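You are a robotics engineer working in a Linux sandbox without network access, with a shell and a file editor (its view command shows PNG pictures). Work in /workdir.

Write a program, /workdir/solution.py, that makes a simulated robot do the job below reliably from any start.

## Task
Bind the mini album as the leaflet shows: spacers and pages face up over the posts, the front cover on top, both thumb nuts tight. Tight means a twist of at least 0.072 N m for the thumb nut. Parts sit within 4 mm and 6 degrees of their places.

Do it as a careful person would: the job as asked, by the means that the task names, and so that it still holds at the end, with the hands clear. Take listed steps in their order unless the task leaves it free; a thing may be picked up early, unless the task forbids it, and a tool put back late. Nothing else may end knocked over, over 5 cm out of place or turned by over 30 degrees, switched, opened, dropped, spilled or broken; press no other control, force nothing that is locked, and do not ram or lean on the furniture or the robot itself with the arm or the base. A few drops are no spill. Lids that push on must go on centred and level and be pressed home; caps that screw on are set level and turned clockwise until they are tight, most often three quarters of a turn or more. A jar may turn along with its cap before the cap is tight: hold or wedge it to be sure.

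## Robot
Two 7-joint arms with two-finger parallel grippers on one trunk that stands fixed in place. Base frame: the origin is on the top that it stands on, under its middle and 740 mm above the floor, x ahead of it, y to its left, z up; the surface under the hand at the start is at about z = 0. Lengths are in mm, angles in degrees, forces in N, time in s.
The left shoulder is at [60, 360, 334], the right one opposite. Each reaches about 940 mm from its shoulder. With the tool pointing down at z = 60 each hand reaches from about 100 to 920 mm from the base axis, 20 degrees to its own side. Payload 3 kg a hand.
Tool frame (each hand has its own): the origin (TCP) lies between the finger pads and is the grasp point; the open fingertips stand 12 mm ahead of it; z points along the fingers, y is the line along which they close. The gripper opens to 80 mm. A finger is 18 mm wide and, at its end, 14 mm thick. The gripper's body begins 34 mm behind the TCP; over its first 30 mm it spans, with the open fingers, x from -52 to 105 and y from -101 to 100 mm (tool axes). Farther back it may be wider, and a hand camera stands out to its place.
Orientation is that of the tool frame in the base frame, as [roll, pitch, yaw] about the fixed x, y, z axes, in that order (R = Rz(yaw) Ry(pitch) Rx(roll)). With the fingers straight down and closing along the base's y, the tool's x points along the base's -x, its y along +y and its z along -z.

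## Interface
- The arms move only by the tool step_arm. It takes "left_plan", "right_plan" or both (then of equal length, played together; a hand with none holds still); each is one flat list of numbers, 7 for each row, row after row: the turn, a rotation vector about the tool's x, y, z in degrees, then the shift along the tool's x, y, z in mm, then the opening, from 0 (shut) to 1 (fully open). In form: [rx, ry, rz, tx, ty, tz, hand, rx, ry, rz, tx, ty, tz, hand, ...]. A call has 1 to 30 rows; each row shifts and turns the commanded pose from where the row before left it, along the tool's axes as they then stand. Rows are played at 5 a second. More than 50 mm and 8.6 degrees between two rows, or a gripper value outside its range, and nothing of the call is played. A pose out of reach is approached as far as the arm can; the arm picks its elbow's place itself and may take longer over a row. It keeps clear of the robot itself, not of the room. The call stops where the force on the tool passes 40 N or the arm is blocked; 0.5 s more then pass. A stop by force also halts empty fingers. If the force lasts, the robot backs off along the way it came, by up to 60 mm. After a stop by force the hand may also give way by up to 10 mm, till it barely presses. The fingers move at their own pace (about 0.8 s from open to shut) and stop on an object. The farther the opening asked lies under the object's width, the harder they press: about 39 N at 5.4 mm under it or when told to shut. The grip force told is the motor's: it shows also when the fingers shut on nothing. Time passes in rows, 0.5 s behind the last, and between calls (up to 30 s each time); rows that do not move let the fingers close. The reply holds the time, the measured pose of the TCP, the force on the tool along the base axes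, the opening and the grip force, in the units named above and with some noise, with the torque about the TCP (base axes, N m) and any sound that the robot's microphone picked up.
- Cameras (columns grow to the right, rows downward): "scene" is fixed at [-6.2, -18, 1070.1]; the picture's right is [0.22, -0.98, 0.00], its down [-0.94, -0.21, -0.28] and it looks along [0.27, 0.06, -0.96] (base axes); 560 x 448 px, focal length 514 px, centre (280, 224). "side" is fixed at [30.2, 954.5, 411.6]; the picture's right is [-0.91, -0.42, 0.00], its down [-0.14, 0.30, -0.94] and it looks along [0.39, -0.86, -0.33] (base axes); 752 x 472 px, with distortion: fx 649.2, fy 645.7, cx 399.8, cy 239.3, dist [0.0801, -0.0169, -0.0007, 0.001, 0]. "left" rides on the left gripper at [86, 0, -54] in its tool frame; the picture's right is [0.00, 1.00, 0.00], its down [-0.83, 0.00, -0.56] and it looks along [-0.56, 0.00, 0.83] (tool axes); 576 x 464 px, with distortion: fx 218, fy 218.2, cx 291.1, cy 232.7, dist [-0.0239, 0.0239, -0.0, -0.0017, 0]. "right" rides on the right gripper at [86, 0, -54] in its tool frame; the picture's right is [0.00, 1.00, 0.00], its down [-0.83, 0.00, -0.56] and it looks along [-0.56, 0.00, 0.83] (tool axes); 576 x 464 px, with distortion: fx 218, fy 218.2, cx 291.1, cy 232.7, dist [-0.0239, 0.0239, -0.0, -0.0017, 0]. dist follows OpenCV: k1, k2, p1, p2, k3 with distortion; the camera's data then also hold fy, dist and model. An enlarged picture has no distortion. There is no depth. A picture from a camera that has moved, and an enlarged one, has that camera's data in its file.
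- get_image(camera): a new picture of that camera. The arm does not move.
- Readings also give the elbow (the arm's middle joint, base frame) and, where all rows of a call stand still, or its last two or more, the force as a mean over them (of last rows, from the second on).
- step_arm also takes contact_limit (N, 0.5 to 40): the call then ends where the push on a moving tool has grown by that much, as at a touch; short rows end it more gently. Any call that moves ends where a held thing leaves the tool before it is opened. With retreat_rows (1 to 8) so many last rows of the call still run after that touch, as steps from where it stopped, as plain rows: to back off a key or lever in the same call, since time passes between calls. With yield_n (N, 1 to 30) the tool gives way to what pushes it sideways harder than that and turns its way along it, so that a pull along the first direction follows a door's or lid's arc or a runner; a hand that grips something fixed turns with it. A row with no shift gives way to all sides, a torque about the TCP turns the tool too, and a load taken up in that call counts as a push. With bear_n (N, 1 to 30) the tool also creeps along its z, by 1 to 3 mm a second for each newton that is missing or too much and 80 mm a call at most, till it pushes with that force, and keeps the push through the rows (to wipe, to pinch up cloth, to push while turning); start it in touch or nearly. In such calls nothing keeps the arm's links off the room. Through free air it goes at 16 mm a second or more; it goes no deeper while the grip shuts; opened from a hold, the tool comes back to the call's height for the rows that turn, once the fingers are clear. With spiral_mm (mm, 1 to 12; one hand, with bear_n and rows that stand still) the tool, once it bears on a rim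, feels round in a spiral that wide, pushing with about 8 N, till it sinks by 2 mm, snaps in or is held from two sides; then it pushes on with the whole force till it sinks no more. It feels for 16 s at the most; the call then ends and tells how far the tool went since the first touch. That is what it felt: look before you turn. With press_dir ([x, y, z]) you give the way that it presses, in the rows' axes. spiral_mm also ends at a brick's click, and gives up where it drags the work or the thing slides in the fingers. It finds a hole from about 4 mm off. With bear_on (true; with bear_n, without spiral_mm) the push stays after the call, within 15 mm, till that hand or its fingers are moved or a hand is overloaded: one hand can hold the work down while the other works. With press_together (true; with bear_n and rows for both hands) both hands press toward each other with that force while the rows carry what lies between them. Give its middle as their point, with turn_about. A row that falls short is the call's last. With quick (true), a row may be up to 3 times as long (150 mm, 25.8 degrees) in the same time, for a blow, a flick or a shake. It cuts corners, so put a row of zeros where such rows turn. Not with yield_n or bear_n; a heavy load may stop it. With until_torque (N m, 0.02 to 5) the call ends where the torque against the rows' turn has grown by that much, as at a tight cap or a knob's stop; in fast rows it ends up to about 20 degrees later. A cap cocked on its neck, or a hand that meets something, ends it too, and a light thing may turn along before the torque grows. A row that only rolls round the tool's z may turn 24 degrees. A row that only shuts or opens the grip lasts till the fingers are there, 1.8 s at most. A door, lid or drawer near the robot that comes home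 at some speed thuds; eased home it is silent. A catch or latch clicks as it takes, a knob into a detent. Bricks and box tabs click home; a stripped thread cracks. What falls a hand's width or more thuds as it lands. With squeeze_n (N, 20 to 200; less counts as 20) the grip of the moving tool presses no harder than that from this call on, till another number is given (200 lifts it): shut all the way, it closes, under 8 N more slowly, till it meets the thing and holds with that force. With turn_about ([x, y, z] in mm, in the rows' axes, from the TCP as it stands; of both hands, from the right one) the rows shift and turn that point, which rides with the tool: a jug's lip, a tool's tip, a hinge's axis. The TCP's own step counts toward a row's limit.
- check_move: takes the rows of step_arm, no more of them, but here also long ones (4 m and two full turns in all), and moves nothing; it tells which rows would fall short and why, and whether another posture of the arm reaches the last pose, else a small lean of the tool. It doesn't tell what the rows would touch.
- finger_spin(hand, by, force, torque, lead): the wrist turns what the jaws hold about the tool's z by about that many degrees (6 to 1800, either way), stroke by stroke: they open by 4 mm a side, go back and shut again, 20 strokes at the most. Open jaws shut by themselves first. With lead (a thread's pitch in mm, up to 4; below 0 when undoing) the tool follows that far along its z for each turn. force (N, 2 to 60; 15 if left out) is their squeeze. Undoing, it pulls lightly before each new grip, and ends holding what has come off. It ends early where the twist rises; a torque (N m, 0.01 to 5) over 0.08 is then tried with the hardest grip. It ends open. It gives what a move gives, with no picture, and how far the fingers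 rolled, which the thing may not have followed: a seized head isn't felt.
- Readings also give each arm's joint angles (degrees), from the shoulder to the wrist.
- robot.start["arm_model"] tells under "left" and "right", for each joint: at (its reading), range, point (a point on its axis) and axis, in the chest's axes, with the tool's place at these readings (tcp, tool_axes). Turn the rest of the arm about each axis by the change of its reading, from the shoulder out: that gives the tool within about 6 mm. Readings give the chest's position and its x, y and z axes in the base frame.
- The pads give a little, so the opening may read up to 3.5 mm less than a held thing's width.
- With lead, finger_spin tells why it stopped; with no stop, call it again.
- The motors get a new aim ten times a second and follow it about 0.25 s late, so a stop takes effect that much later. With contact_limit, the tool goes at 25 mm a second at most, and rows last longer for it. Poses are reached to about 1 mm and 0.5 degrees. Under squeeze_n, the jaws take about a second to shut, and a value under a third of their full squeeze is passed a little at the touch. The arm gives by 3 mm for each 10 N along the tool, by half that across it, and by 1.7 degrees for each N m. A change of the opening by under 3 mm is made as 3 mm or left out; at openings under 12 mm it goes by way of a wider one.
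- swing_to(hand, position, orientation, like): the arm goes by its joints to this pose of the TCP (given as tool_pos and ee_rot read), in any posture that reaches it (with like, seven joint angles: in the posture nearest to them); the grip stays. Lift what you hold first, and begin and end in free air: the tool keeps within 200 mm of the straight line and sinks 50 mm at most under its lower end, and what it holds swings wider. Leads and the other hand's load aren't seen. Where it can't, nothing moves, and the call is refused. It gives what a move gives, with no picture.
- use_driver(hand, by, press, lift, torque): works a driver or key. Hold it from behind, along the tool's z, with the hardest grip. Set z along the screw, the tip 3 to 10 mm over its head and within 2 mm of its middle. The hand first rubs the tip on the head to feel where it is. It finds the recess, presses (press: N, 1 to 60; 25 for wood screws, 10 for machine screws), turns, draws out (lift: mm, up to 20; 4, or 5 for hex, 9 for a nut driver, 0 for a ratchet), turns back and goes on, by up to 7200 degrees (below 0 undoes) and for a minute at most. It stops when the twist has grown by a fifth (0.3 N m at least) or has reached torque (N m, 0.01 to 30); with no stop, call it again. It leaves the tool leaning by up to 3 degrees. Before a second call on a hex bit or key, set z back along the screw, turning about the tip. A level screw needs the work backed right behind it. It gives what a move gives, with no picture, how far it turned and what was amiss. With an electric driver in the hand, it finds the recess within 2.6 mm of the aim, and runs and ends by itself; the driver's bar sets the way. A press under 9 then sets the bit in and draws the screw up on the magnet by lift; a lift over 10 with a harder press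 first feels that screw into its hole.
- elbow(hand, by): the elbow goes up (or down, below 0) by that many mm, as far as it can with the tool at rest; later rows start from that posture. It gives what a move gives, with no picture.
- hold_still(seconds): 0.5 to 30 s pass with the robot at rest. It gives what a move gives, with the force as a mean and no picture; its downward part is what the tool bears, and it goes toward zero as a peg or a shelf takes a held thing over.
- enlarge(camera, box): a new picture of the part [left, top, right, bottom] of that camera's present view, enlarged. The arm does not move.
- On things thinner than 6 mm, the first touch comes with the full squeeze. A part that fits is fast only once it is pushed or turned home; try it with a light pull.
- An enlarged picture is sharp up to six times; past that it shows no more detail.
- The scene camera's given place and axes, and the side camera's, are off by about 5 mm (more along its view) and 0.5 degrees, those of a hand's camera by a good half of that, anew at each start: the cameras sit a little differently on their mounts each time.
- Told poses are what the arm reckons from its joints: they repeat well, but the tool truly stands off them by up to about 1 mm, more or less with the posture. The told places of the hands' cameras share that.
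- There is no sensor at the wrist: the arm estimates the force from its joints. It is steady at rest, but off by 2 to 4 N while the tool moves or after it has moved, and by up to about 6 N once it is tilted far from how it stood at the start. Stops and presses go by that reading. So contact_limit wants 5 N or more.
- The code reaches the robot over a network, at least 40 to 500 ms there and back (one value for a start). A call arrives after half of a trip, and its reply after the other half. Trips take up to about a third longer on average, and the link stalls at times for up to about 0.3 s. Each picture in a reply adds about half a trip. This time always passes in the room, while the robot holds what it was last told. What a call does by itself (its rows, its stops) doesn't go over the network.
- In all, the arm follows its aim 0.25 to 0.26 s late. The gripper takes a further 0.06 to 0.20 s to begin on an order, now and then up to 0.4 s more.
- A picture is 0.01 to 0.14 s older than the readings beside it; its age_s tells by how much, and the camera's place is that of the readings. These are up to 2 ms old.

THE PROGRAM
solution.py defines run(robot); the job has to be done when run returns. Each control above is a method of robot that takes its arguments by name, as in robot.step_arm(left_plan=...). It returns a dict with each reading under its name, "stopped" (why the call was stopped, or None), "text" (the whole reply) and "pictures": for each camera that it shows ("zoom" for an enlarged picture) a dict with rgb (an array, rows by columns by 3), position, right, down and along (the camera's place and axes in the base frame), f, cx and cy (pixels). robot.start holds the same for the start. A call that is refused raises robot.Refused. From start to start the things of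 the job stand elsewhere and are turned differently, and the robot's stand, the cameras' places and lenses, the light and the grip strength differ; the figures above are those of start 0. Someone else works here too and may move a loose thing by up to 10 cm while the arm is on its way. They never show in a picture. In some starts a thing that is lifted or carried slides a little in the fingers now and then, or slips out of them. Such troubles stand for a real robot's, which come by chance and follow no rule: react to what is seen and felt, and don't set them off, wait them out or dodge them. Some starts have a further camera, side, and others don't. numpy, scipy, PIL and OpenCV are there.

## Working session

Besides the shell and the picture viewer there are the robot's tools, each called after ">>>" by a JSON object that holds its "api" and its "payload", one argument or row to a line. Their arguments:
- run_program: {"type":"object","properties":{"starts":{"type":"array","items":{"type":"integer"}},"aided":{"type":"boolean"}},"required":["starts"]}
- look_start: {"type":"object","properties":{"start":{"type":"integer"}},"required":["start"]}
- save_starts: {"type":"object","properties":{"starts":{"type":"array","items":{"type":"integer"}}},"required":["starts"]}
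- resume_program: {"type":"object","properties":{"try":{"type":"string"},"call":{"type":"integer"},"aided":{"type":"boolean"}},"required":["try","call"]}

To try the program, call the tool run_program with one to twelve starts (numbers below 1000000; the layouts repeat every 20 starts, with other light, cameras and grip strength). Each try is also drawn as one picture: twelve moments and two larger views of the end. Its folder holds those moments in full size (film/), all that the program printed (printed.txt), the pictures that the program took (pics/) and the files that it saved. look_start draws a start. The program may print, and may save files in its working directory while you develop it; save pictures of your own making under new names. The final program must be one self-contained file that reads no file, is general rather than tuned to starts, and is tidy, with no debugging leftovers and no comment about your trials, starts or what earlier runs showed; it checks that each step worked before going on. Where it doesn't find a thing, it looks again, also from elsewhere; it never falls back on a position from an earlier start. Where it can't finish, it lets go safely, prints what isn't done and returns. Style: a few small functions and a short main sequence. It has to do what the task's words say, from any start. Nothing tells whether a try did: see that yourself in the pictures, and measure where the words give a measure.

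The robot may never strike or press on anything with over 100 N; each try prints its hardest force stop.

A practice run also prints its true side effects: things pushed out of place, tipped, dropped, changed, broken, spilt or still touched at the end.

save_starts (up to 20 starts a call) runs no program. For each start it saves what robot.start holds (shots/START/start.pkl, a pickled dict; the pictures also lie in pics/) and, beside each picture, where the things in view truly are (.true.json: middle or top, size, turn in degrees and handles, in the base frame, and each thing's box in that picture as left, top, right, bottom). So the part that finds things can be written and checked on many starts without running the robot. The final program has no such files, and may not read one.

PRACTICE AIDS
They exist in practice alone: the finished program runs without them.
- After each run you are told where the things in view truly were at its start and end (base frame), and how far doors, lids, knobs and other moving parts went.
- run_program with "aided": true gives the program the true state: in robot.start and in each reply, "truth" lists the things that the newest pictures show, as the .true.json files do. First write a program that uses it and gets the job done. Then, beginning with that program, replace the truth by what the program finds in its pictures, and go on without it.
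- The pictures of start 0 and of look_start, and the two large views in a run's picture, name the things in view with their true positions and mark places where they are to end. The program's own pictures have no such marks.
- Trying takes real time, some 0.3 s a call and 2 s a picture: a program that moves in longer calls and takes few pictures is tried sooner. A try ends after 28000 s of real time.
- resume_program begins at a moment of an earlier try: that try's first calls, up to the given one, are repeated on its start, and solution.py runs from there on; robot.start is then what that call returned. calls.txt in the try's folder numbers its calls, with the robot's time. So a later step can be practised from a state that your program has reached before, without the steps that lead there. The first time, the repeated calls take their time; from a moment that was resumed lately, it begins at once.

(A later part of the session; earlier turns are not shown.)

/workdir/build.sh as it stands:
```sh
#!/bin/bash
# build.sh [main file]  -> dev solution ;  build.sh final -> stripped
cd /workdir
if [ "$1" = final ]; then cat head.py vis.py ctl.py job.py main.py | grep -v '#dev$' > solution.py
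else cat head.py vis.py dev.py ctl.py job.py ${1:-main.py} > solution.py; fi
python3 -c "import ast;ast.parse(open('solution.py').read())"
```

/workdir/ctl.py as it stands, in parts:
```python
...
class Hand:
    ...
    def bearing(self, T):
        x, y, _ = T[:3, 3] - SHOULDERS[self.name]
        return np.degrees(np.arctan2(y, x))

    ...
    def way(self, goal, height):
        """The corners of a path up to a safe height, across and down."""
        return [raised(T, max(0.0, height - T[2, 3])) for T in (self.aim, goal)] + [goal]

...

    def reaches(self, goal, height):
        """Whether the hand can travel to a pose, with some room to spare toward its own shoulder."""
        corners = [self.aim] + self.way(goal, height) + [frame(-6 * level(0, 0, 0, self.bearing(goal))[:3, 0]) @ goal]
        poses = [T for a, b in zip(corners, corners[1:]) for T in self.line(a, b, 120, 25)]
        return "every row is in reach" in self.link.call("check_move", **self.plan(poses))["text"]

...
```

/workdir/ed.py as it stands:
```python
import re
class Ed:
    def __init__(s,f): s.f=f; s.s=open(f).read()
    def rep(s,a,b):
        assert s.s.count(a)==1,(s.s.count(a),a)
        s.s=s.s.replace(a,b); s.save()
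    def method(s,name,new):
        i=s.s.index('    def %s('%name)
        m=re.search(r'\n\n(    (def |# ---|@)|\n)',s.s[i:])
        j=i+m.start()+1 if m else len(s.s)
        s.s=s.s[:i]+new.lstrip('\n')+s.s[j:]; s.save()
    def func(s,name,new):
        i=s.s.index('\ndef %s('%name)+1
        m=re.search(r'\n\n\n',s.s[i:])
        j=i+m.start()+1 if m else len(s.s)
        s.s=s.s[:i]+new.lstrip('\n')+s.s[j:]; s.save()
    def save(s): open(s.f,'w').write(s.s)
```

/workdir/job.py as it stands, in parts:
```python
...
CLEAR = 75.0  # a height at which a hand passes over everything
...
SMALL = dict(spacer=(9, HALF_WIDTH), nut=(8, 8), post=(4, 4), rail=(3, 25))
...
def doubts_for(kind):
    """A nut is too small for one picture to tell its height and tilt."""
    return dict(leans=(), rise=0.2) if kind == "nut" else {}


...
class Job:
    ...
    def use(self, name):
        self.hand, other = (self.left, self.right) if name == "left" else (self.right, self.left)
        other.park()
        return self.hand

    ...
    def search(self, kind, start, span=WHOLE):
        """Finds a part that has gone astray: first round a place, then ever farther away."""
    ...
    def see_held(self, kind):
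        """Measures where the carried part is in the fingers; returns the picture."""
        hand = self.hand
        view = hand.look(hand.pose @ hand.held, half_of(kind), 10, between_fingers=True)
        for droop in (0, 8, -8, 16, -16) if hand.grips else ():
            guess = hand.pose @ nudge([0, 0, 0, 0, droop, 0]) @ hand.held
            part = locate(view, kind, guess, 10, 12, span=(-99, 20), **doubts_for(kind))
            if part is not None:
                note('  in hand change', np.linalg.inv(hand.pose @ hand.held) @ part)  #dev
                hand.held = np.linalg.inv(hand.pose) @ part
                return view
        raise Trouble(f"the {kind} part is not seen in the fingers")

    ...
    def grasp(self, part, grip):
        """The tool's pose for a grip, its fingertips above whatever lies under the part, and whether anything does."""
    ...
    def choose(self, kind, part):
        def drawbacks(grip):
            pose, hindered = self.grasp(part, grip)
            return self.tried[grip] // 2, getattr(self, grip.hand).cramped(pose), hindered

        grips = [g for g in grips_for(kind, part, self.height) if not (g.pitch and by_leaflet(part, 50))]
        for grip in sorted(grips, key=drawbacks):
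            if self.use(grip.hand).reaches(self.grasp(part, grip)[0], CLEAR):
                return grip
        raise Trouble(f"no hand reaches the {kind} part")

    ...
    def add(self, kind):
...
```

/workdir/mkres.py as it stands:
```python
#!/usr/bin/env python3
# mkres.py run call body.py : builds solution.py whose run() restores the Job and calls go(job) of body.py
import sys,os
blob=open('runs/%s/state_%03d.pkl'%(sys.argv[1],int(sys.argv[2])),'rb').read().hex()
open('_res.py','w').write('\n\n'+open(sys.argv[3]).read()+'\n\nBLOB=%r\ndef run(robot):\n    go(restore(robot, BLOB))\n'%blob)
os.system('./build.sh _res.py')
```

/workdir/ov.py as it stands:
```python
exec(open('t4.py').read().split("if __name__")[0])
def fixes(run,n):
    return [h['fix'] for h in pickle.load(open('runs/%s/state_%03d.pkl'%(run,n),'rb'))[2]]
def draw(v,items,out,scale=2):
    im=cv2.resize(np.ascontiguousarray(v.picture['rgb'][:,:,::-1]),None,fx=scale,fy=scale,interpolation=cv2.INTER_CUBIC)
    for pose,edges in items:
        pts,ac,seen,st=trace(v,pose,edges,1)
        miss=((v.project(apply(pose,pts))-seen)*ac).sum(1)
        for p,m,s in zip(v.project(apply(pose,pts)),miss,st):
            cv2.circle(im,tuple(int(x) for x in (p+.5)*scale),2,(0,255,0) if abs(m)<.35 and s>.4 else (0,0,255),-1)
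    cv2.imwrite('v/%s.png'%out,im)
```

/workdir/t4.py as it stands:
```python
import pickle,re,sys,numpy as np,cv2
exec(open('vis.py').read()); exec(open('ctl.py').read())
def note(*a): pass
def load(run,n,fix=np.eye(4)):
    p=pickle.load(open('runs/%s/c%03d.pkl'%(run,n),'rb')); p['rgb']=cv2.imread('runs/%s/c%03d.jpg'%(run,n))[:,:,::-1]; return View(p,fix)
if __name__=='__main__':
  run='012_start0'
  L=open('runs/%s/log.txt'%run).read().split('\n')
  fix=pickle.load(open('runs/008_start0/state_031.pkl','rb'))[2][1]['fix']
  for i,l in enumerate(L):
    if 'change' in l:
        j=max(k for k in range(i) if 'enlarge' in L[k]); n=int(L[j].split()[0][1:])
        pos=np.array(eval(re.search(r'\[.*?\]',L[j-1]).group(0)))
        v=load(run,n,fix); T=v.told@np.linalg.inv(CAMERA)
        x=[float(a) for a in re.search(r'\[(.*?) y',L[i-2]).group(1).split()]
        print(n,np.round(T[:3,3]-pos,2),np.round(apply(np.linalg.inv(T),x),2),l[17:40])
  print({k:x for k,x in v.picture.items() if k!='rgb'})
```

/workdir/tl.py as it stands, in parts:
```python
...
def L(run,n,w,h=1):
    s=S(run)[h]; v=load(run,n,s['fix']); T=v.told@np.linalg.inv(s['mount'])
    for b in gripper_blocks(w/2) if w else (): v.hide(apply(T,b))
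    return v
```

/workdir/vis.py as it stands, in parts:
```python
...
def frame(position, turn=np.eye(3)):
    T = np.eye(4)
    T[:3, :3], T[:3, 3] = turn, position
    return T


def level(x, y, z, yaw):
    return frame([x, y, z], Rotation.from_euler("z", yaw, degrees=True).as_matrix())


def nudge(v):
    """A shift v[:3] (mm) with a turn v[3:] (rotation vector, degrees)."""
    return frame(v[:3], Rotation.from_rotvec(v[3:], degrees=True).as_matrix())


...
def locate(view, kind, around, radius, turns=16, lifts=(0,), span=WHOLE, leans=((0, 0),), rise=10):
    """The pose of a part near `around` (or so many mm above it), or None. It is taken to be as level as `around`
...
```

View /workdir/v/m.png

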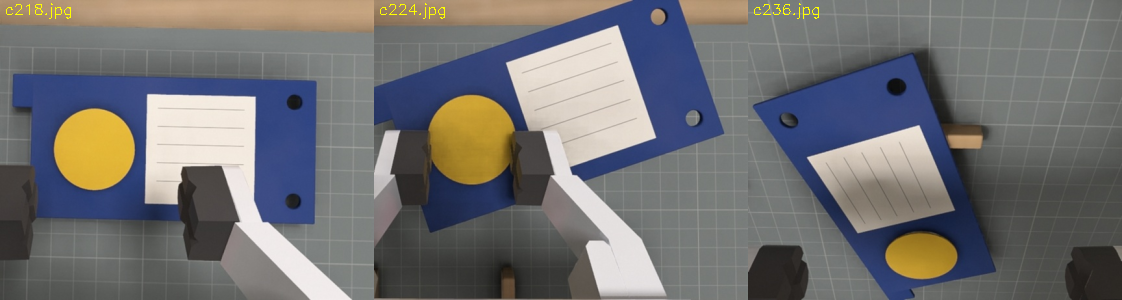

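```bash
cd /workdir && cat tl.py | head -30; sed -n '/===== blue/,/===== spacer/p' runs/047_start5055/log.txt | sed -E 's/ head pan.*\]//' | grep -v -E 'candidate' | cut -c1-210 | head -60
```

```text
exec(open('ov.py').read())
import glob
def note(*a): print(*[ (np.round(x[:3,3],1).tolist(),round(float(yaw_of(x)),1)) if isinstance(x,np.ndarray) else round(x,2) if isinstance(x,float) else x for x in a])
def S(run): return pickle.load(open(sorted(glob.glob('runs/%s/state_*.pkl'%run))[-1],'rb'))[2]
def L(run,n,w,h=1):
    s=S(run)[h]; v=load(run,n,s['fix']); T=v.told@np.linalg.inv(s['mount'])
    for b in gripper_blocks(w/2) if w else (): v.hide(apply(T,b))
    return v
===== blue call 214
#215 step_arm R  [337.0, 163.1, 101.5] [-1.4, 0.7, 0.7] 76.20 0.00 0.00 [36, 39, 21, 100, 17, 65, 44]
#216 step_arm R  [522.5, -469.2, 300.7] [2.1, -0.7, 1.0] 76.20 0.10 -0.04 [-2, -10, -12, 135, -2, 55, -11]
#217 swing_to R  [522.4, -469.3, 300.7] [1.3, 0.0, 0.3] 76.20 0.00 -0.03 [-13, -10, 0, 135, 0, 55, -13]
#218 check_move L  left hand would fall short: row 7 (row 7: the arm would meet the robot's body; short by 4.0 mm and 0.0 degrees; no clear posture reaches the last pose from here; it does with the tool turned 
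#219 check_move L  left hand would fall short: row 5, 6, 7, 8 (row 5: joint 4 at its end (1 is at the shoulder); short by 54.0 mm and 13.0 degrees; no clear posture reaches the last pose from here)
#220 check_move L  left hand would fall short: row 5, 6, 7, 8 (row 5: joint 2, 4 at its end (1 is at the shoulder); short by 49.0 mm and 12.0 degrees; no clear posture reaches the last pose from here)
#221 check_move L  left hand would fall short: row 5, 6, 7, 8 (row 5: the arm would meet the robot's body; short by 77.0 mm and 19.0 degrees; no clear posture reaches the last pose from here)
#222 check_move L  left hand would fall short: row 5, 6, 7, 8 (row 5: the arm would meet the robot's body; short by 81.0 mm and 20.0 degrees; no clear posture reaches the last pose from here)
#223 check_move L  left hand would fall short: row 6, 7 (row 6: the arm would meet the robot's body; short by 31.0 mm and 0.0 degrees; no clear posture reaches the last pose from here; it does with the tool tur
#224 check_move L  left hand would fall short: row 6, 7, 8 (row 6: joint 2, 4 at its end (1 is at the shoulder); short by 35.0 mm and 6.0 degrees; no clear posture reaches the last pose from here; it does with 
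#225 check_move L  left hand would fall short: row 6, 7, 8, 9 (row 6: the arm would meet the robot's body; short by 38.0 mm and 10.0 degrees; no clear posture reaches the last pose from here)
#226 check_move L  left hand would fall short: row 6, 7, 8 (row 6: the arm would meet the robot's body; short by 4.0 mm and 1.0 degrees; no clear posture reaches the last pose from here; it does with the tool t
#227 check_move L  left hand would fall short: row 7, 8, 9, 10 (row 7: the arm would meet the robot's body; short by 36.0 mm and 9.0 degrees; no clear posture reaches the last pose from here)
!!!!! no hand reaches the blue part
#228 step_arm L  [527.4, 501.1, 349.8] [-0.8, 0.5, -0.6] 76.20 0.00 -0.13 [-23, -11, 6, 128, 2, 63, 2]
#229 step_arm R  [381.4, 114.5, 98.0] [-0.1, 0.7, 0.5] 80.00 0.00 0.00 [22, 40, 30, 103, 7, 64, 45]
#230 step_arm R  [381.2, 114.3, 88.4] [0.2, 0.5, 1.6] 80.00 0.10 -0.01 [23, 41, 29, 103, 7, 63, 45]
#231 enlarge R 
   locate blue 0 colour -0.07 agree 0.00 None
#232 step_arm R  [381.1, 113.9, 98.3] [-1.1, 1.5, 1.1] 80.00 0.00 0.06 [22, 40, 30, 104, 7, 64, 45]
#233 step_arm R  [520.3, -470.3, 300.0] [1.9, 0.1, 1.7] 80.00 0.00 0.09 [-14, -10, 1, 136, 0, 55, -14]
#234 step_arm L  [438.7, 500.6, 164.4] [-0.3, 1.8, 2.1] 80.00 0.10 -0.11 [-23, -4, 3, 150, -4, 41, -16]
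#235 enlarge L 
#236 step_arm L  [439.3, 550.9, 164.5] [-0.9, 0.9, 0.8] 80.00 0.20 -0.04 [-26, -1, 0, 146, -5, 42, -21]
#237 enlarge L 
#238 step_arm L  [439.1, 370.6, 164.5] [-1.9, 1.7, 0.8] 80.00 0.10 -0.12 [-13, -8, 12, 154, 2, 41, -3]
#239 enlarge L 
#240 step_arm L  [331.5, 550.4, 140.0] [-0.3, -0.9, 1.6] 80.00 0.00 -0.21 [-26, 2, -2, 148, -17, 62, -15]
#241 enlarge L 
#242 step_arm L  [332.0, 370.7, 139.7] [-2.4, 1.0, 2.5] 80.00 0.00 -0.19 [-12, -5, 11, 156, 0, 63, -2]
#243 enlarge L 
#244 step_arm L  [257.1, 373.9, 98.9] [-1.7, -1.5, 4.9] 80.00 0.20 -0.19 [-12, -8, 10, 169, 0, 52, -2]
#245 step_arm L  [257.2, 374.1, 85.2] [-0.6, -0.5, 3.4] 80.00 0.10 -0.07 [-12, -4, 10, 169, -1, 49, -2]
#246 enlarge L 
   locate blue None colour 0.95 agree 0.95 [212.1 374.4 17.4 y-90.8 t0.0]
  found [212.1 374.4 17.4 y-90.8 t0.0]
#247 check_move L  every row is in reach
  grip Grip(hand='left', x=33.0, y=np.float64(1.5), heading=-90, pitch=42, width=32.0, play=8, depth=3)
#248 step_arm L  [211.7, 341.7, 74.4] [-1.3, -1.4, 2.6] 40.00 0.00 -0.30 [-8, -1, 13, 171, 3, 52, 1]
#249 enlarge L 
   locate blue None colour 0.84 agree 0.96 [212.2 374.4 17.7 y-90.9 t0.0]
#250 step_arm L  [212.1, 341.7, 36.7] [-0.6, -1.3, 5.0] 40.00 0.10 -0.11 [-14, 10, 16, 169, -2, 43, 4]
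  approach miss [1.05, -0.29, 0.96]
#251 step_arm L  [212.4, 341.6, 37.2] [-1.0, -0.6, 5.5] 40.00 0.00 -0.07 [-14, 10, 16, 169, -2, 43, 4]
  approach miss [0.75, -0.19, 0.46]
#252 step_arm L  [212.7, 341.4, 38.1] [-0.3, -1.9, 4.2] 40.00 0.00 -0.13 [-14, 10, 16, 169, -2, 44, 4]
  approach miss [0.45, 0.01, -0.44]
#253 step_arm L  [212.4, 341.4, 37.8] [-1.7, -2.1, 4.2] 40.00 0.00 -0.19 [-14, 10, 16, 169, -2, 44, 4]
  approach miss [0.75, 0.01, -0.14]
#254 step_arm L {'contact_limit': 7} [212.0, 341.4, 31.2] [-1.4, -2.1, 4.6] 40.00 0.10 -0.17 [-13, 12, 16, 169, -2, 42, 5] stopped in row 4 (left hand): the force on the tool changed by as much as was asked; th
#255 step_arm L {'squeeze_n': 25} [212.0, 341.4, 31.2] [-1.6, -2.2, 4.2] 30.40 24.30 -0.16 [-13, 12, 16, 169, -2, 42, 5]
#256 step_arm L  [211.5, 341.2, 70.9] [-0.6, -2.3, 1.9] 30.40 24.50 -0.32 [-13, 0, 18, 171, 3, 51, 1]
#257 enlarge L 
   locate blue 0 colour 0.65 agree 0.79 [211.7 373.3 56.9 y-91.0 t0.0]
  in hand change [0.9 0.0 -0.5 y-0.1 t0.0]
#258 check_move L  every row is in reach
#259 step_arm L  [211.8, 341.0, 75.0] [-1.6, -0.6, 4.0] 30.40 24.30 -0.26 [-13, -1, 18, 171, 4, 52, 1]
#260 step_arm L  [306.9, 295.4, 74.7] [-2.9, 0.4, 3.7] 30.40 23.70 -0.14 [-10, 11, 20, 153, 3, 58, 7]
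#261 step_arm L  [306.9, 295.7, 54.6] [-1.6, -2.1, 3.3] 30.40 24.50 -0.10 [-9, 15, 19, 153, 1, 55, 8]
```

```bash
cd /workdir && cat ov.py | head -20 && cat > t_turn.py <<'EOF'
exec(open('tl.py').read())
import time
v=L('047_start7047',224,0,0)
g=level(258.9,473.7,57.6,-97.6)
for r,t in ((10,12),(25,32),(30,40)):
    t0=time.time(); locate(v,'blue',g,r,t,span=(-99,20)); print(r,t,time.time()-t0)
EOF
python3 t_turn.py
```

```text
exec(open('t4.py').read().split("if __name__")[0])
def fixes(run,n):
    return [h['fix'] for h in pickle.load(open('runs/%s/state_%03d.pkl'%(run,n),'rb'))[2]]
def draw(v,items,out,scale=2):
    im=cv2.resize(np.ascontiguousarray(v.picture['rgb'][:,:,::-1]),None,fx=scale,fy=scale,interpolation=cv2.INTER_CUBIC)
    for pose,edges in items:
        pts,ac,seen,st=trace(v,pose,edges,1)
        miss=((v.project(apply(pose,pts))-seen)*ac).sum(1)
        for p,m,s in zip(v.project(apply(pose,pts)),miss,st):
            cv2.circle(im,tuple(int(x) for x in (p+.5)*scale),2,(0,255,0) if abs(m)<.35 and s>.4 else (0,0,255),-1)
    cv2.imwrite('v/%s.png'%out,im)
   locate blue 0 colour -0.4 agree 0.0 None
10 12 0.3648085594177246
   locate blue 0 colour 0.79 agree 0.87 ([243.3, 473.5, 57.2], -79.4)
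25 32 0.7234506607055664
   locate blue 0 colour 0.79 agree 0.87 ([243.3, 473.5, 57.2], -79.4)
30 40 0.7790553569793701
```

```bash
cd /workdir && python3 - <<'EOF'
from ed import Ed
c=Ed('ctl.py')
c.rep('''    def reaches(self, goal, height):
        """Whether the hand can travel to a pose, with some room to spare toward its own shoulder."""
        corners = [self.aim] + self.way(goal, height) + [frame(-6 * level(0, 0, 0, self.bearing(goal))[:3, 0]) @ goal]
''','''    def reaches(self, goal, height, spare=6):
        """Whether the hand can travel to a pose, with some room to spare toward its own shoulder."""
        beyond = frame(-spare * level(0, 0, 0, self.bearing(goal))[:3, 0]) @ goal
        corners = [self.aim] + self.way(goal, height) + [beyond]
''')
j=Ed('job.py')
j.rep('''        for grip in sorted(grips, key=drawbacks):
            if self.use(grip.hand).reaches(self.grasp(part, grip)[0], CLEAR):
                return grip
''','''        for spare in (6, 0):
            for grip in sorted(grips, key=drawbacks):
                if self.use(grip.hand).reaches(self.grasp(part, grip)[0], CLEAR, spare):
                    return grip
''')
j.rep('''        for droop in (0, 8, -8, 16, -16) if hand.grips else ():
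            guess = hand.pose @ nudge([0, 0, 0, 0, droop, 0]) @ hand.held
            part = locate(view, kind, guess, 10, 12, span=(-99, 20), **doubts_for(kind))
''','''        slip = (10, 12) if kind in SMALL else (25, 32)  # how far it may have shifted and turned
        for droop in (0, 8, -8, 16, -16) if hand.grips else ():
            guess = hand.pose @ nudge([0, 0, 0, 0, droop, 0]) @ hand.held
            part = locate(view, kind, guess, *slip, span=(-99, 20), **doubts_for(kind))
''')
EOF
cat b11.py; cat > b16.py <<'EOF'
def go(job):
    job.add('blue'); print('done', job.link.n)
EOF
python3 mkres.py 047_start5055 214 b16.py
```

```text
def go(job):
    global ATTEMPTS
    ATTEMPTS=4
    try:
        for kind in LAYERS[len(job.stack)-1:][:N]:
            job.add(kind)
    except Trouble as t: print(t)
N=2
```

>>> {"api": "resume_program", "payload": {
  "try": "047_start5055",
  "call": 214
}}

```text
start 5055: the program ran to its end; ended at 560 s after 56 calls; force stops 0; side effects: none; picture: runs/054_start5055/film.png
truly, at the start (base frame, mm): album back cover middle [389.0, 122.0, 18.0], turned -159.0 degrees; spacer strip middle [236.0, -51.0, 16.0], turned -97.0 degrees; pink album page middle [310.0, 323.0, 17.0], turned -91.0 degrees; spacer strip middle [229.0, -101.0, 16.0], turned -97.0 degrees; yellow album page middle [327.0, -127.0, 17.0], turned -97.0 degrees; spacer strip middle [223.0, -150.0, 16.0], turned -97.0 degrees; green album page middle [411.0, 396.0, 17.0], turned -91.0 degrees; spacer strip middle [216.0, -200.0, 16.0], turned -97.0 degrees; blue album page middle [211.0, 371.0, 17.0], turned -91.0 degrees; spacer strip middle [210.0, -249.0, 16.0], turned -97.0 degrees; album front cover middle [424.0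, -156.0, 16.0], turned -97.0 degrees; thumb nut middle [311.0, -252.0, 12.0], turned 83.0 degrees; thumb nut middle [377.0, -247.0, 12.0], turned -148.0 degrees; mini album leaflet middle [626.0, 127.0, 133.0], turned -87.0 degrees; mini album parts board middle [321.0, -173.0, 7.0], turned -97.0 degrees; mini album parts board middle [311.0, 372.0, 7.0], turned -91.0 degrees
truly, at the end (base frame, mm): album back cover middle [336.0, 115.0, 18.0], turned -89.0 degrees; spacer strip middle [335.0, 164.0, 4.0], turned -89.0 degrees; pink album page middle [336.0, 111.0, 8.0], turned -89.0 degrees; spacer strip middle [335.0, 163.0, 9.0], turned -89.0 degrees; yellow album page middle [337.0, 111.0, 13.0], turned -89.0 degrees; spacer strip middle [335.0, 164.0, 14.0], turned -89.0 degrees; green album page middle [336.0, 111.0, 18.0], turned -89.0 degrees; spacer strip middle [335.0, 164.0, 19.0], turned -89.0 degrees; blue album page middle [335.0, 111.0, 23.0], turned -89.0 degrees; spacer strip middle [210.0, -249.0, 16.0], turned -97.0 degrees; album front cover middle [424.0, -156.0, 16.0], turned -97.0 degrees; thumb nut middle [311.0, -252.0, 12.0], turned 83.0 degrees; thumb nut middle [377.0, -247.0, 12.0], turned -148.0 degrees; mini album parts board middle [311.0, 372.0, 7.0], turned -91.0 degrees; mini album leaflet middle [626.0, 127.0, 133.0], turned -87.0 degrees; mini album parts board middle [321.0, -173.0, 7.0], turned -97.0 degrees
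done 270
```

```bash
cd /workdir && ./build.sh && cat > summ.py <<'EOF'
import re,glob,sys,numpy as np
for d in sorted(glob.glob('runs/%s_*'%sys.argv[1])):
    L=open(d+'/log.txt').read().split('\n'); sp=[]
    for l in L:
        m=re.search(r'fingers rolled: ([\d.]+) strokes: (\d+)',l)
        if m: sp.append('%d/%s%s'%(float(m[1]),m[2],'!' if 'twist' in l else '?' if 'stopped' in l else ''))
    print(d[5:], ' '.join(sp), [l for l in L if re.search('crack|thud|sound',l)][:3] or '')
EOF
```

```text
(no output)
```

>>> {"api": "run_program", "payload": {
  "starts": [10058,11060,12062,13064,14069,15070,16071,17072,18076,19077,20079,21087]
}}

```text
start 10058: the program ran to its end; ended at 1115 s after 434 calls; force stops 0; side effects: none; picture: runs/055_start10058/film.png
truly, at the start (base frame, mm): album back cover middle [364.0, 25.0, 18.0], turned -158.0 degrees; spacer strip middle [275.0, -143.0, 16.0], turned -90.0 degrees; pink album page middle [334.0, 252.0, 17.0], turned -83.0 degrees; spacer strip middle [275.0, -193.0, 16.0], turned -90.0 degrees; yellow album page middle [375.0, -207.0, 17.0], turned -90.0 degrees; spacer strip middle [275.0, -243.0, 16.0], turned -90.0 degrees; green album page middle [424.0, 338.0, 17.0], turned -83.0 degrees; spacer strip middle [276.0, -293.0, 16.0], turned -90.0 degrees; blue album page middle [229.0, 284.0, 17.0], turned -83.0 degrees; spacer strip middle [276.0, -343.0, 16.0], turned -90.0 degrees; album front cover middle [475.0, -222.0, 16.0], turned -90.0 degrees; thumb nut middle [385.0, -350.0, 12.0], turned 34.0 degrees; thumb nut middle [436.0, -333.0, 12.0], turned 90.0 degrees; mini album leaflet middle [638.0, 50.0, 133.0], turned -90.0 degrees; mini album parts board middle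 [375.0, -253.0, 7.0], turned -90.0 degrees
truly, at the end (base frame, mm): album back cover middle [335.0, -89.0, 18.0], turned 4.0 degrees; spacer strip middle [286.0, -92.0, 4.0], turned 4.0 degrees; pink album page middle [338.0, -88.0, 8.0], turned 4.0 degrees; spacer strip middle [285.0, -92.0, 9.0], turned 4.0 degrees; yellow album page middle [338.0, -88.0, 13.0], turned 5.0 degrees; spacer strip middle [286.0, -93.0, 14.0], turned 5.0 degrees; green album page middle [338.0, -89.0, 18.0], turned 4.0 degrees; spacer strip middle [286.0, -92.0, 19.0], turned 5.0 degrees; blue album page middle [338.0, -89.0, 23.0], turned 4.0 degrees; spacer strip middle [285.0, -93.0, 24.0], turned 4.0 degrees; album front cover middle [334.0, -89.0, 27.0], turned 4.0 degrees; thumb nut middle [287.0, -112.0, 34.0], turned 2.0 degrees; thumb nut middle [284.0, -72.0, 34.0], turned 113.0 degrees; mini album parts board middle [376.0, -260.0, 7.0], turned -89.0 degrees; mini album parts board middle [328.0, 300.0, 7.0], turned -83.0 degrees
Trying again: the nut part is not where it was.
The album is bound.

start 11060: the program ran to its end; ended at 1138 s after 413 calls; force stops 0; side effects: none; picture: runs/055_start11060/film.png
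truly, at the start (base frame, mm): album back cover middle [359.0, 105.0, 18.0], turned 173.0 degrees; spacer strip middle [221.0, -115.0, 16.0], turned -80.0 degrees; pink album page middle [365.0, 336.0, 17.0], turned -85.0 degrees; spacer strip middle [230.0, -164.0, 16.0], turned -80.0 degrees; yellow album page middle [331.0, -160.0, 17.0], turned -80.0 degrees; spacer strip middle [239.0, -213.0, 16.0], turned -80.0 degrees; green album page middle [457.0, 420.0, 17.0], turned -85.0 degrees; spacer strip middle [247.0, -262.0, 16.0], turned -80.0 degrees; blue album page middle [261.0, 372.0, 17.0], turned -85.0 degrees; spacer strip middle [256.0, -312.0, 16.0], turned -80.0 degrees; album front cover middle [432.0, -159.0, 16.0], turned -80.0 degrees; thumb nut middle [353.0, -284.0, 12.0], turned 100.0 degrees; thumb nut middle [412.0, -274.0, 12.0], turned 100.0 degrees; mini album leaflet middle [650.0, 108.0, 133.0], turned -90.0 degrees; mini album parts board middle [360.0, 385.0, 7.0], turned -85.0 degrees; mini album parts board middle [339.0, -206.0, 7.0], turned -80.0 degrees
truly, at the end (base frame, mm): album back cover middle [328.0, -39.0, 18.0], turned 10.0 degrees; spacer strip middle [280.0, -48.0, 4.0], turned 10.0 degrees; pink album page middle [332.0, -39.0, 8.0], turned 10.0 degrees; spacer strip middle [280.0, -48.0, 9.0], turned 9.0 degrees; yellow album page middle [332.0, -40.0, 13.0], turned 9.0 degrees; spacer strip middle [280.0, -48.0, 14.0], turned 9.0 degrees; green album page middle [332.0, -39.0, 18.0], turned 10.0 degrees; spacer strip middle [280.0, -48.0, 19.0], turned 10.0 degrees; blue album page middle [332.0, -39.0, 23.0], turned 10.0 degrees; spacer strip middle [280.0, -48.0, 24.0], turned 10.0 degrees; album front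 cover middle [328.0, -40.0, 27.0], turned 10.0 degrees; thumb nut middle [284.0, -68.0, 34.0], turned 67.0 degrees; thumb nut middle [277.0, -28.0, 34.0], turned 77.0 degrees; mini album parts board middle [360.0, 385.0, 7.0], turned -85.0 degrees; mini album parts board middle [340.0, -212.0, 7.0], turned -80.0 degrees
The album is bound.

start 12062: the program ran to its end; ended at 1184 s after 410 calls; force stops 0; side effects: none; picture: runs/055_start12062/film.png
truly, at the start (base frame, mm): album back cover middle [392.0, 136.0, 18.0], turned 49.0 degrees; spacer strip middle [229.0, -73.0, 16.0], turned -92.0 degrees; pink album page middle [369.0, 345.0, 17.0], turned -88.0 degrees; spacer strip middle [227.0, -123.0, 16.0], turned -92.0 degrees; yellow album page middle [327.0, -141.0, 17.0], turned -92.0 degrees; spacer strip middle [225.0, -173.0, 16.0], turned -92.0 degrees; green album page middle [466.0, 424.0, 17.0], turned -88.0 degrees; spacer strip middle [223.0, -223.0, 16.0], turned -92.0 degrees; blue album page middle [267.0, 386.0, 17.0], turned -88.0 degrees; spacer strip middle [221.0, -273.0, 16.0], turned -92.0 degrees; album front cover middle [426.0, -161.0, 16.0], turned -92.0 degrees; thumb nut middle [321.0, -267.0, 12.0], turned 88.0 degrees; thumb nut middle [398.0, -264.0, 12.0], turned 101.0 degrees; mini album parts board middle [325.0, -187.0, 7.0], turned -92.0 degrees; mini album leaflet middle [643.0, 96.0, 133.0], turned -91.0 degrees; mini album parts board middle [367.0, 394.0, 7.0], turned -88.0 degrees
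truly, at the end (base frame, mm): album back cover middle [344.0, -11.0, 18.0], turned -3.0 degrees; spacer strip middle [295.0, -8.0, 4.0], turned -3.0 degrees; pink album page middle [349.0, -11.0, 8.0], turned -3.0 degrees; spacer strip middle [296.0, -8.0, 9.0], turned -3.0 degrees; yellow album page middle [348.0, -11.0, 13.0], turned -3.0 degrees; spacer strip middle [295.0, -8.0, 14.0], turned -4.0 degrees; green album page middle [348.0, -11.0, 18.0], turned -4.0 degrees; spacer strip middle [295.0, -8.0, 19.0], turned -4.0 degrees; blue album page middle [348.0, -12.0, 23.0], turned -4.0 degrees; spacer strip middle [295.0, -9.0, 24.0], turned -4.0 degrees; album front cover middle [344.0, -12.0, 27.0], turned -4.0 degrees; thumb nut middle [294.0, -28.0, 34.0], turned 63.0 degrees; thumb nut middle [297.0, 12.0, 34.0], turned 71.0 degrees; mini album parts board middle [367.0, 394.0, 7.0], turned -88.0 degrees
The album is bound.

start 13064: the program ran to its end; ended at 1065 s after 409 calls; force stops 0; side effects: none; picture: runs/055_start13064/film.png
truly, at the start (base frame, mm): album back cover middle [368.0, 102.0, 18.0], turned 54.0 degrees; spacer strip middle [246.0, -92.0, 16.0], turned -98.0 degrees; pink album page middle [363.0, 330.0, 17.0], turned -85.0 degrees; spacer strip middle [239.0, -142.0, 16.0], turned -98.0 degrees; yellow album page middle [336.0, -169.0, 17.0], turned -98.0 degrees; spacer strip middle [232.0, -191.0, 16.0], turned -98.0 degrees; green album page middle [456.0, 414.0, 17.0], turned -85.0 degrees; spacer strip middle [225.0, -241.0, 16.0], turned -98.0 degrees; blue album page middle [260.0, 366.0, 17.0], turned -85.0 degrees; spacer strip middle [218.0, -290.0, 16.0], turned -98.0 degrees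; album front cover middle [433.0, -199.0, 16.0], turned -98.0 degrees; thumb nut middle [319.0, -294.0, 12.0], turned 82.0 degrees; thumb nut middle [379.0, -282.0, 12.0], turned -147.0 degrees; mini album leaflet middle [638.0, 100.0, 133.0], turned -90.0 degrees; mini album parts board middle [330.0, -215.0, 7.0], turned -98.0 degrees; mini album parts board middle [359.0, 379.0, 7.0], turned -85.0 degrees
truly, at the end (base frame, mm): album back cover middle [332.0, -43.0, 18.0], turned -4.0 degrees; spacer strip middle [283.0, -40.0, 4.0], turned -4.0 degrees; pink album page middle [336.0, -43.0, 8.0], turned -4.0 degrees; spacer strip middle [284.0, -41.0, 9.0], turned -4.0 degrees; yellow album page middle [336.0, -44.0, 13.0], turned -4.0 degrees; spacer strip middle [284.0, -40.0, 14.0], turned -4.0 degrees; green album page middle [336.0, -44.0, 18.0], turned -4.0 degrees; spacer strip middle [283.0, -41.0, 19.0], turned -4.0 degrees; blue album page middle [336.0, -44.0, 23.0], turned -4.0 degrees; spacer strip middle [283.0, -41.0, 24.0], turned -4.0 degrees; album front cover middle [332.0, -44.0, 27.0], turned -4.0 degrees; thumb nut middle [282.0, -60.0, 34.0], turned 69.0 degrees; thumb nut middle [285.0, -20.0, 34.0], turned -172.0 degrees; mini album parts board middle [359.0, 379.0, 7.0], turned -85.0 degrees; mini album parts board middle [329.0, -218.0, 7.0], turned -98.0 degrees
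Trying again: the nut part is not where it was.
The album is bound.

start 14069: the program ran to its end; ended at 1148 s after 416 calls; force stops 0; side effects: none; picture: runs/055_start14069/film.png
truly, at the start (base frame, mm): album back cover middle [388.0, 68.0, 18.0], turned 44.0 degrees; spacer strip middle [230.0, -82.0, 16.0], turned -93.0 degrees; pink album page middle [311.0, 297.0, 17.0], turned -91.0 degrees; spacer strip middle [227.0, -132.0, 16.0], turned -93.0 degrees; yellow album page middle [326.0, -152.0, 17.0], turned -93.0 degrees; spacer strip middle [224.0, -182.0, 16.0], turned -93.0 degrees; green album page middle [412.0, 371.0, 17.0], turned -91.0 degrees; spacer strip middle [221.0, -232.0, 16.0], turned -93.0 degrees; blue album page middle [212.0, 344.0, 17.0], turned -91.0 degrees; spacer strip middle [218.0, -282.0, 16.0], turned -93.0 degrees; album front cover middle [425.0, -174.0, 16.0], turned -93.0 degrees; thumb nut middle [319.0, -278.0, 12.0], turned 87.0 degrees; thumb nut middle [379.0, -281.0, 12.0], turned 87.0 degrees; mini album leaflet middle [643.0, 27.0, 133.0], turned -88.0 degrees; mini album parts board middle [323.0, -198.0, 7.0], turned -93.0 degrees
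truly, at the end (base frame, mm): album back cover middle [337.0, -32.0, 18.0], turned -2.0 degrees; spacer strip middle [288.0, -30.0, 4.0], turned -1.0 degrees; pink album page middle [341.0, -32.0, 8.0], turned -1.0 degrees; spacer strip middle [288.0, -30.0, 9.0], turned -1.0 degrees; yellow album page middle [341.0, -32.0, 13.0], turned -2.0 degrees; spacer strip middle [288.0, -31.0, 14.0], turned -2.0 degrees; green album page middle [341.0, -33.0, 18.0], turned -2.0 degrees; spacer strip middle [288.0, -31.0, 19.0], turned -2.0 degrees; blue album page middle [341.0, -33.0, 23.0], turned -2.0 degrees; spacer strip middle [287.0, -31.0, 24.0], turned -2.0 degrees; album front cover middle [336.0, -33.0, 27.0], turned -2.0 degrees; thumb nut middle [288.0, -11.0, 34.0], turned 46.0 degrees; thumb nut middle [287.0, -51.0, 34.0], turned 49.0 degrees; mini album parts board middle [312.0, 346.0, 7.0], turned -91.0 degrees; mini album parts board middle [323.0, -204.0, 7.0], turned -93.0 degrees
truly, parts that move: carton front wall turns from 90 (shut) to 0 (open) degrees: 0 at the start, 0 to 0 on the way, 0 at the end
The album is bound.

start 15070: the program ran to its end; ended at 1169 s after 409 calls; force stops 0; side effects: none; picture: runs/055_start15070/film.png
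truly, at the start (base frame, mm): album back cover middle [367.0, 133.0, 18.0], turned -73.0 degrees; spacer strip middle [239.0, -81.0, 16.0], turned -83.0 degrees; pink album page middle [336.0, 343.0, 17.0], turned -88.0 degrees; spacer strip middle [245.0, -130.0, 16.0], turned -83.0 degrees; yellow album page middle [346.0, -132.0, 17.0], turned -83.0 degrees; spacer strip middle [251.0, -180.0, 16.0], turned -83.0 degrees; green album page middle [433.0, 422.0, 17.0], turned -88.0 degrees; spacer strip middle [257.0, -230.0, 16.0], turned -83.0 degrees; blue album page middle [234.0, 385.0, 17.0], turned -88.0 degrees; spacer strip middle [263.0, -279.0, 16.0], turned -83.0 degrees; album front cover middle [447.0, -136.0, 16.0], turned -83.0 degrees; thumb nut middle [361.0, -258.0, 12.0], turned 97.0 degrees; thumb nut middle [421.0, -250.0, 12.0], turned 97.0 degrees; mini album leaflet middle [647.0, 137.0, 133.0], turned -91.0 degrees; mini album parts board middle [352.0, -178.0, 7.0], turned -83.0 degrees; mini album parts board middle [334.0, 392.0, 7.0], turned -88.0 degrees
truly, at the end (base frame, mm): album back cover middle [338.0, -14.0, 18.0], turned 11.0 degrees; spacer strip middle [290.0, -23.0, 4.0], turned 10.0 degrees; pink album page middle [342.0, -14.0, 8.0], turned 9.0 degrees; spacer strip middle [290.0, -22.0, 9.0], turned 10.0 degrees; yellow album page middle [342.0, -13.0, 13.0], turned 11.0 degrees; spacer strip middle [290.0, -23.0, 14.0], turned 10.0 degrees; green album page middle [342.0, -14.0, 18.0], turned 11.0 degrees; spacer strip middle [290.0, -23.0, 19.0], turned 10.0 degrees; blue album page middle [342.0, -13.0, 23.0], turned 11.0 degrees; spacer strip middle [290.0, -24.0, 24.0], turned 11.0 degrees; album front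 cover middle [338.0, -15.0, 27.0], turned 11.0 degrees; thumb nut middle [294.0, -43.0, 34.0], turned 70.0 degrees; thumb nut middle [286.0, -3.0, 34.0], turned 80.0 degrees; mini album parts board middle [334.0, 392.0, 7.0], turned -88.0 degrees; mini album parts board middle [353.0, -188.0, 7.0], turned -82.0 degrees
The album is bound.

start 16071: the program ran to its end; ended at 1070 s after 397 calls; force stops 0; side effects: none; picture: runs/055_start16071/film.png
truly, at the start (base frame, mm): album back cover middle [380.0, 27.0, 18.0], turned -12.0 degrees; spacer strip middle [282.0, -108.0, 16.0], turned -111.0 degrees; pink album page middle [367.0, 306.0, 17.0], turned -87.0 degrees; spacer strip middle [264.0, -155.0, 16.0], turned -111.0 degrees; yellow album page middle [352.0, -204.0, 17.0], turned -111.0 degrees; spacer strip middle [246.0, -201.0, 16.0], turned -111.0 degrees; green album page middle [462.0, 387.0, 17.0], turned -87.0 degrees; spacer strip middle [228.0, -248.0, 16.0], turned -111.0 degrees; blue album page middle [264.0, 345.0, 17.0], turned -87.0 degrees; spacer strip middle [210.0, -295.0, 16.0], turned -111.0 degrees; album front cover middle [440.0, -254.0, 16.0], turned -111.0 degrees; thumb nut middle [330.0, -313.0, 12.0], turned -55.0 degrees; thumb nut middle [363.0, -343.0, 12.0], turned 69.0 degrees; mini album leaflet middle [643.0, 42.0, 133.0], turned -91.0 degrees; mini album parts board middle [336.0, -247.0, 7.0], turned -111.0 degrees; mini album parts board middle [364.0, 355.0, 7.0], turned -87.0 degrees
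truly, at the end (base frame, mm): album back cover middle [331.0, -53.0, 18.0], turned -25.0 degrees; spacer strip middle [287.0, -32.0, 4.0], turned -25.0 degrees; pink album page middle [335.0, -55.0, 8.0], turned -25.0 degrees; spacer strip middle [286.0, -33.0, 9.0], turned -25.0 degrees; yellow album page middle [335.0, -55.0, 13.0], turned -25.0 degrees; spacer strip middle [286.0, -33.0, 14.0], turned -25.0 degrees; green album page middle [334.0, -56.0, 18.0], turned -25.0 degrees; spacer strip middle [287.0, -33.0, 19.0], turned -25.0 degrees; blue album page middle [334.0, -55.0, 23.0], turned -25.0 degrees; spacer strip middle [286.0, -33.0, 24.0], turned -25.0 degrees; album front cover middle [330.0, -54.0, 27.0], turned -25.0 degrees; thumb nut middle [295.0, -15.0, 34.0], turned -91.0 degrees; thumb nut middle [278.0, -51.0, 34.0], turned 43.0 degrees; mini album parts board middle [364.0, 355.0, 7.0], turned -87.0 degrees; mini album parts board middle [336.0, -247.0, 7.0], turned -111.0 degrees
The album is bound.

start 17072: the program ran to its end; ended at 1117 s after 408 calls; force stops 0; side effects: none; picture: runs/055_start17072/film.png
truly, at the start (base frame, mm): album back cover middle [377.0, -4.0, 18.0], turned -69.0 degrees; spacer strip middle [237.0, -179.0, 16.0], turned -83.0 degrees; pink album page middle [352.0, 291.0, 17.0], turned -96.0 degrees; spacer strip middle [243.0, -228.0, 16.0], turned -83.0 degrees; yellow album page middle [344.0, -230.0, 17.0], turned -83.0 degrees; spacer strip middle [249.0, -278.0, 16.0], turned -83.0 degrees; green album page middle [459.0, 355.0, 17.0], turned -96.0 degrees; spacer strip middle [255.0, -328.0, 16.0], turned -83.0 degrees; blue album page middle [257.0, 346.0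, 17.0], turned -96.0 degrees; spacer strip middle [261.0, -377.0, 16.0], turned -83.0 degrees; album front cover middle [445.0, -234.0, 16.0], turned -83.0 degrees; thumb nut middle [359.0, -355.0, 12.0], turned 97.0 degrees; thumb nut middle [419.0, -348.0, 12.0], turned 97.0 degrees; mini album leaflet middle [649.0, 5.0, 133.0], turned -90.0 degrees; mini album parts board middle [350.0, -276.0, 7.0], turned -83.0 degrees; mini album parts board middle [357.0, 339.0, 7.0], turned -96.0 degrees
truly, at the end (base frame, mm): album back cover middle [341.0, -99.0, 18.0], turned 4.0 degrees; spacer strip middle [293.0, -103.0, 4.0], turned 4.0 degrees; pink album page middle [346.0, -99.0, 8.0], turned 4.0 degrees; spacer strip middle [293.0, -103.0, 9.0], turned 4.0 degrees; yellow album page middle [345.0, -100.0, 13.0], turned 4.0 degrees; spacer strip middle [292.0, -104.0, 14.0], turned 4.0 degrees; green album page middle [345.0, -99.0, 18.0], turned 4.0 degrees; spacer strip middle [292.0, -103.0, 19.0], turned 4.0 degrees; blue album page middle [345.0, -100.0, 23.0], turned 4.0 degrees; spacer strip middle [292.0, -104.0, 24.0], turned 4.0 degrees; album front cover middle [341.0, -100.0, 27.0], turned 4.0 degrees; thumb nut middle [294.0, -123.0, 34.0], turned 60.0 degrees; thumb nut middle [291.0, -83.0, 34.0], turned 60.0 degrees; mini album parts board middle [350.0, -276.0, 7.0], turned -83.0 degrees; mini album parts board middle [357.0, 339.0, 7.0], turned -96.0 degrees
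The album is bound.

start 18076: the program ran to its end; ended at 1067 s after 401 calls; force stops 0; side effects: none; picture: runs/055_start18076/film.png
truly, at the start (base frame, mm): album back cover middle [358.0, 207.0, 18.0], turned -143.0 degrees; spacer strip middle [235.0, -59.0, 16.0], turned -90.0 degrees; pink album page middle [362.0, 433.0, 17.0], turned -83.0 degrees; spacer strip middle [235.0, -109.0, 16.0], turned -90.0 degrees; yellow album page middle [335.0, -123.0, 17.0], turned -90.0 degrees; spacer strip middle [235.0, -159.0, 16.0], turned -90.0 degrees; green album page middle [451.0, 520.0, 17.0], turned -83.0 degrees; spacer strip middle [235.0, -209.0, 16.0], turned -90.0 degrees; blue album page middle [257.0, 465.0, 17.0], turned -83.0 degrees; spacer strip middle [236.0, -259.0, 16.0], turned -90.0 degrees; album front cover middle [435.0, -138.0, 16.0], turned -90.0 degrees; thumb nut middle [340.0, -233.0, 12.0], turned -98.0 degrees; thumb nut middle [396.0, -249.0, 12.0], turned 90.0 degrees; mini album leaflet middle [642.0, 170.0, 133.0], turned -92.0 degrees; mini album parts board middle [355.0, 481.0, 7.0], turned -83.0 degrees; mini album parts board middle [335.0, -169.0, 7.0], turned -90.0 degrees
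truly, at the end (base frame, mm): album back cover middle [341.0, -3.0, 18.0], turned 3.0 degrees; spacer strip middle [292.0, -6.0, 4.0], turned 3.0 degrees; pink album page middle [345.0, -3.0, 8.0], turned 3.0 degrees; spacer strip middle [293.0, -5.0, 9.0], turned 2.0 degrees; yellow album page middle [346.0, -4.0, 13.0], turned 2.0 degrees; spacer strip middle [292.0, -6.0, 14.0], turned 3.0 degrees; green album page middle [346.0, -3.0, 18.0], turned 3.0 degrees; spacer strip middle [292.0, -6.0, 19.0], turned 3.0 degrees; blue album page middle [345.0, -4.0, 23.0], turned 3.0 degrees; spacer strip middle [292.0, -6.0, 24.0], turned 3.0 degrees; album front cover middle [341.0, -4.0, 27.0], turned 3.0 degrees; thumb nut middle [291.0, 14.0, 34.0], turned -126.0 degrees; thumb nut middle [293.0, -26.0, 34.0], turned 67.0 degrees; mini album parts board middle [355.0, 481.0, 7.0], turned -83.0 degrees; mini album leaflet middle [642.0, 170.0, 133.0], turned -92.0 degrees
The album is bound.

start 19077: the program ran to its end; ended at 1111 s after 403 calls; force stops 0; side effects: none; picture: runs/055_start19077/film.png
truly, at the start (base frame, mm): album back cover middle [367.0, 38.0, 18.0], turned -109.0 degrees; spacer strip middle [234.0, -100.0, 16.0], turned -88.0 degrees; pink album page middle [364.0, 287.0, 17.0], turned -81.0 degrees; spacer strip middle [236.0, -150.0, 16.0], turned -88.0 degrees; yellow album page middle [336.0, -160.0, 17.0], turned -88.0 degrees; spacer strip middle [238.0, -200.0, 16.0], turned -88.0 degrees; green album page middle [451.0, 376.0, 17.0], turned -81.0 degrees; spacer strip middle [240.0, -250.0, 16.0], turned -88.0 degrees; blue album page middle [258.0, 316.0, 17.0], turned -81.0 degrees; spacer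 strip middle [242.0, -300.0, 16.0], turned -88.0 degrees; album front cover middle [437.0, -171.0, 16.0], turned -88.0 degrees; thumb nut middle [342.0, -286.0, 12.0], turned 92.0 degrees; thumb nut middle [402.0, -283.0, 12.0], turned 92.0 degrees; mini album leaflet middle [651.0, 26.0, 133.0], turned -90.0 degrees; mini album parts board middle [356.0, 335.0, 7.0], turned -81.0 degrees; mini album parts board middle [338.0, -206.0, 7.0], turned -88.0 degrees
truly, at the end (base frame, mm): album back cover middle [338.0, -35.0, 18.0], turned 2.0 degrees; spacer strip middle [288.0, -37.0, 4.0], turned 2.0 degrees; pink album page middle [341.0, -34.0, 8.0], turned 2.0 degrees; spacer strip middle [289.0, -37.0, 9.0], turned 2.0 degrees; yellow album page middle [341.0, -36.0, 13.0], turned 2.0 degrees; spacer strip middle [289.0, -37.0, 14.0], turned 2.0 degrees; green album page middle [341.0, -35.0, 18.0], turned 2.0 degrees; spacer strip middle [289.0, -38.0, 19.0], turned 1.0 degrees; blue album page middle [341.0, -36.0, 23.0], turned 2.0 degrees; spacer strip middle [288.0, -37.0, 24.0], turned 2.0 degrees; album front cover middle [337.0, -36.0, 27.0], turned 2.0 degrees; thumb nut middle [289.0, -57.0, 34.0], turned 58.0 degrees; thumb nut middle [288.0, -17.0, 34.0], turned 71.0 degrees; mini album parts board middle [356.0, 335.0, 7.0], turned -81.0 degrees; mini album parts board middle [338.0, -206.0, 7.0], turned -88.0 degrees
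The album is bound.

start 20079: the program ran to its end; ended at 1214 s after 409 calls; force stops 0; side effects: none; picture: runs/055_start20079/film.png
truly, at the start (base frame, mm): album back cover middle [345.0, 13.0, 18.0], turned -152.0 degrees; spacer strip middle [266.0, -107.0, 16.0], turned -96.0 degrees; pink album page middle [366.0, 279.0, 17.0], turned -89.0 degrees; spacer strip middle [261.0, -157.0, 16.0], turned -96.0 degrees; yellow album page middle [359.0, -181.0, 17.0], turned -96.0 degrees; spacer strip middle [256.0, -206.0, 16.0], turned -96.0 degrees; green album page middle [465.0, 356.0, 17.0], turned -89.0 degrees; spacer strip middle [251.0, -256.0, 16.0], turned -96.0 degrees; blue album page middle [266.0, 322.0, 17.0], turned -89.0 degrees; spacer strip middle [246.0, -306.0, 16.0], turned -96.0 degrees; album front cover middle [457.0, -207.0, 16.0], turned -96.0 degrees; thumb nut middle [352.0, -277.0, 12.0], turned 2.0 degrees; thumb nut middle [391.0, -293.0, 12.0], turned -126.0 degrees; mini album leaflet middle [636.0, 99.0, 133.0], turned -88.0 degrees; mini album parts board middle [354.0, -227.0, 7.0], turned -96.0 degrees
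truly, at the end (base frame, mm): album back cover middle [335.0, -51.0, 18.0], turned -3.0 degrees; spacer strip middle [285.0, -48.0, 4.0], turned -3.0 degrees; pink album page middle [338.0, -52.0, 8.0], turned -4.0 degrees; spacer strip middle [286.0, -48.0, 9.0], turned -4.0 degrees; yellow album page middle [339.0, -51.0, 13.0], turned -3.0 degrees; spacer strip middle [285.0, -49.0, 14.0], turned -3.0 degrees; green album page middle [338.0, -51.0, 18.0], turned -3.0 degrees; spacer strip middle [286.0, -49.0, 19.0], turned -3.0 degrees; blue album page middle [338.0, -51.0, 23.0], turned -3.0 degrees; spacer strip middle [286.0, -49.0, 24.0], turned -3.0 degrees; album front cover middle [334.0, -51.0, 27.0], turned -3.0 degrees; thumb nut middle [287.0, -28.0, 34.0], turned -14.0 degrees; thumb nut middle [285.0, -68.0, 34.0], turned -157.0 degrees; mini album parts board middle [354.0, -228.0, 7.0], turned -96.0 degrees; mini album parts board middle [366.0, 328.0, 7.0], turned -89.0 degrees
The album is bound.

start 21087: the program ran to its end; ended at 1144 s after 430 calls; force stops 0; side effects: none; picture: runs/055_start21087/film.png
truly, at the start (base frame, mm): album back cover middle [345.0, 187.0, 18.0], turned -154.0 degrees; spacer strip middle [218.0, -28.0, 16.0], turned -92.0 degrees; pink album page middle [350.0, 413.0, 17.0], turned -97.0 degrees; spacer strip middle [216.0, -78.0, 16.0], turned -92.0 degrees; yellow album page middle [316.0, -96.0, 17.0], turned -92.0 degrees; spacer strip middle [214.0, -128.0, 16.0], turned -92.0 degrees; green album page middle [459.0, 475.0, 17.0], turned -97.0 degrees; spacer strip middle [212.0, -178.0, 16.0], turned -92.0 degrees; blue album page middle [257.0, 470.0, 17.0],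 turned -97.0 degrees; spacer strip middle [210.0, -228.0, 16.0], turned -92.0 degrees; album front cover middle [415.0, -116.0, 16.0], turned -92.0 degrees; thumb nut middle [311.0, -222.0, 12.0], turned 88.0 degrees; thumb nut middle [376.0, -215.0, 12.0], turned 27.0 degrees; mini album leaflet middle [593.0, 76.0, 133.0], turned -90.0 degrees; mini album parts board middle [356.0, 461.0, 7.0], turned -97.0 degrees; mini album parts board middle [314.0, -142.0, 7.0], turned -92.0 degrees
truly, at the end (base frame, mm): album back cover middle [337.0, 22.0, 18.0], turned 1.0 degrees; spacer strip middle [288.0, 22.0, 4.0], turned 0.0 degrees; pink album page middle [341.0, 22.0, 8.0], turned 0.0 degrees; spacer strip middle [288.0, 21.0, 9.0], turned 1.0 degrees; yellow album page middle [341.0, 22.0, 13.0], turned 1.0 degrees; spacer strip middle [288.0, 21.0, 14.0], turned 1.0 degrees; green album page middle [340.0, 22.0, 18.0], turned 1.0 degrees; spacer strip middle [288.0, 21.0, 19.0], turned 1.0 degrees; blue album page middle [340.0, 22.0, 23.0], turned 1.0 degrees; spacer strip middle [287.0, 21.0, 24.0], turned 1.0 degrees; album front cover middle [336.0, 22.0, 27.0], turned 1.0 degrees; thumb nut middle [288.0, 1.0, 34.0], turned 56.0 degrees; thumb nut middle [287.0, 41.0, 34.0], turned -4.0 degrees; mini album parts board middle [356.0, 461.0, 7.0], turned -97.0 degrees
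Trying again: the nut part is not where it was.
The album is bound.
```

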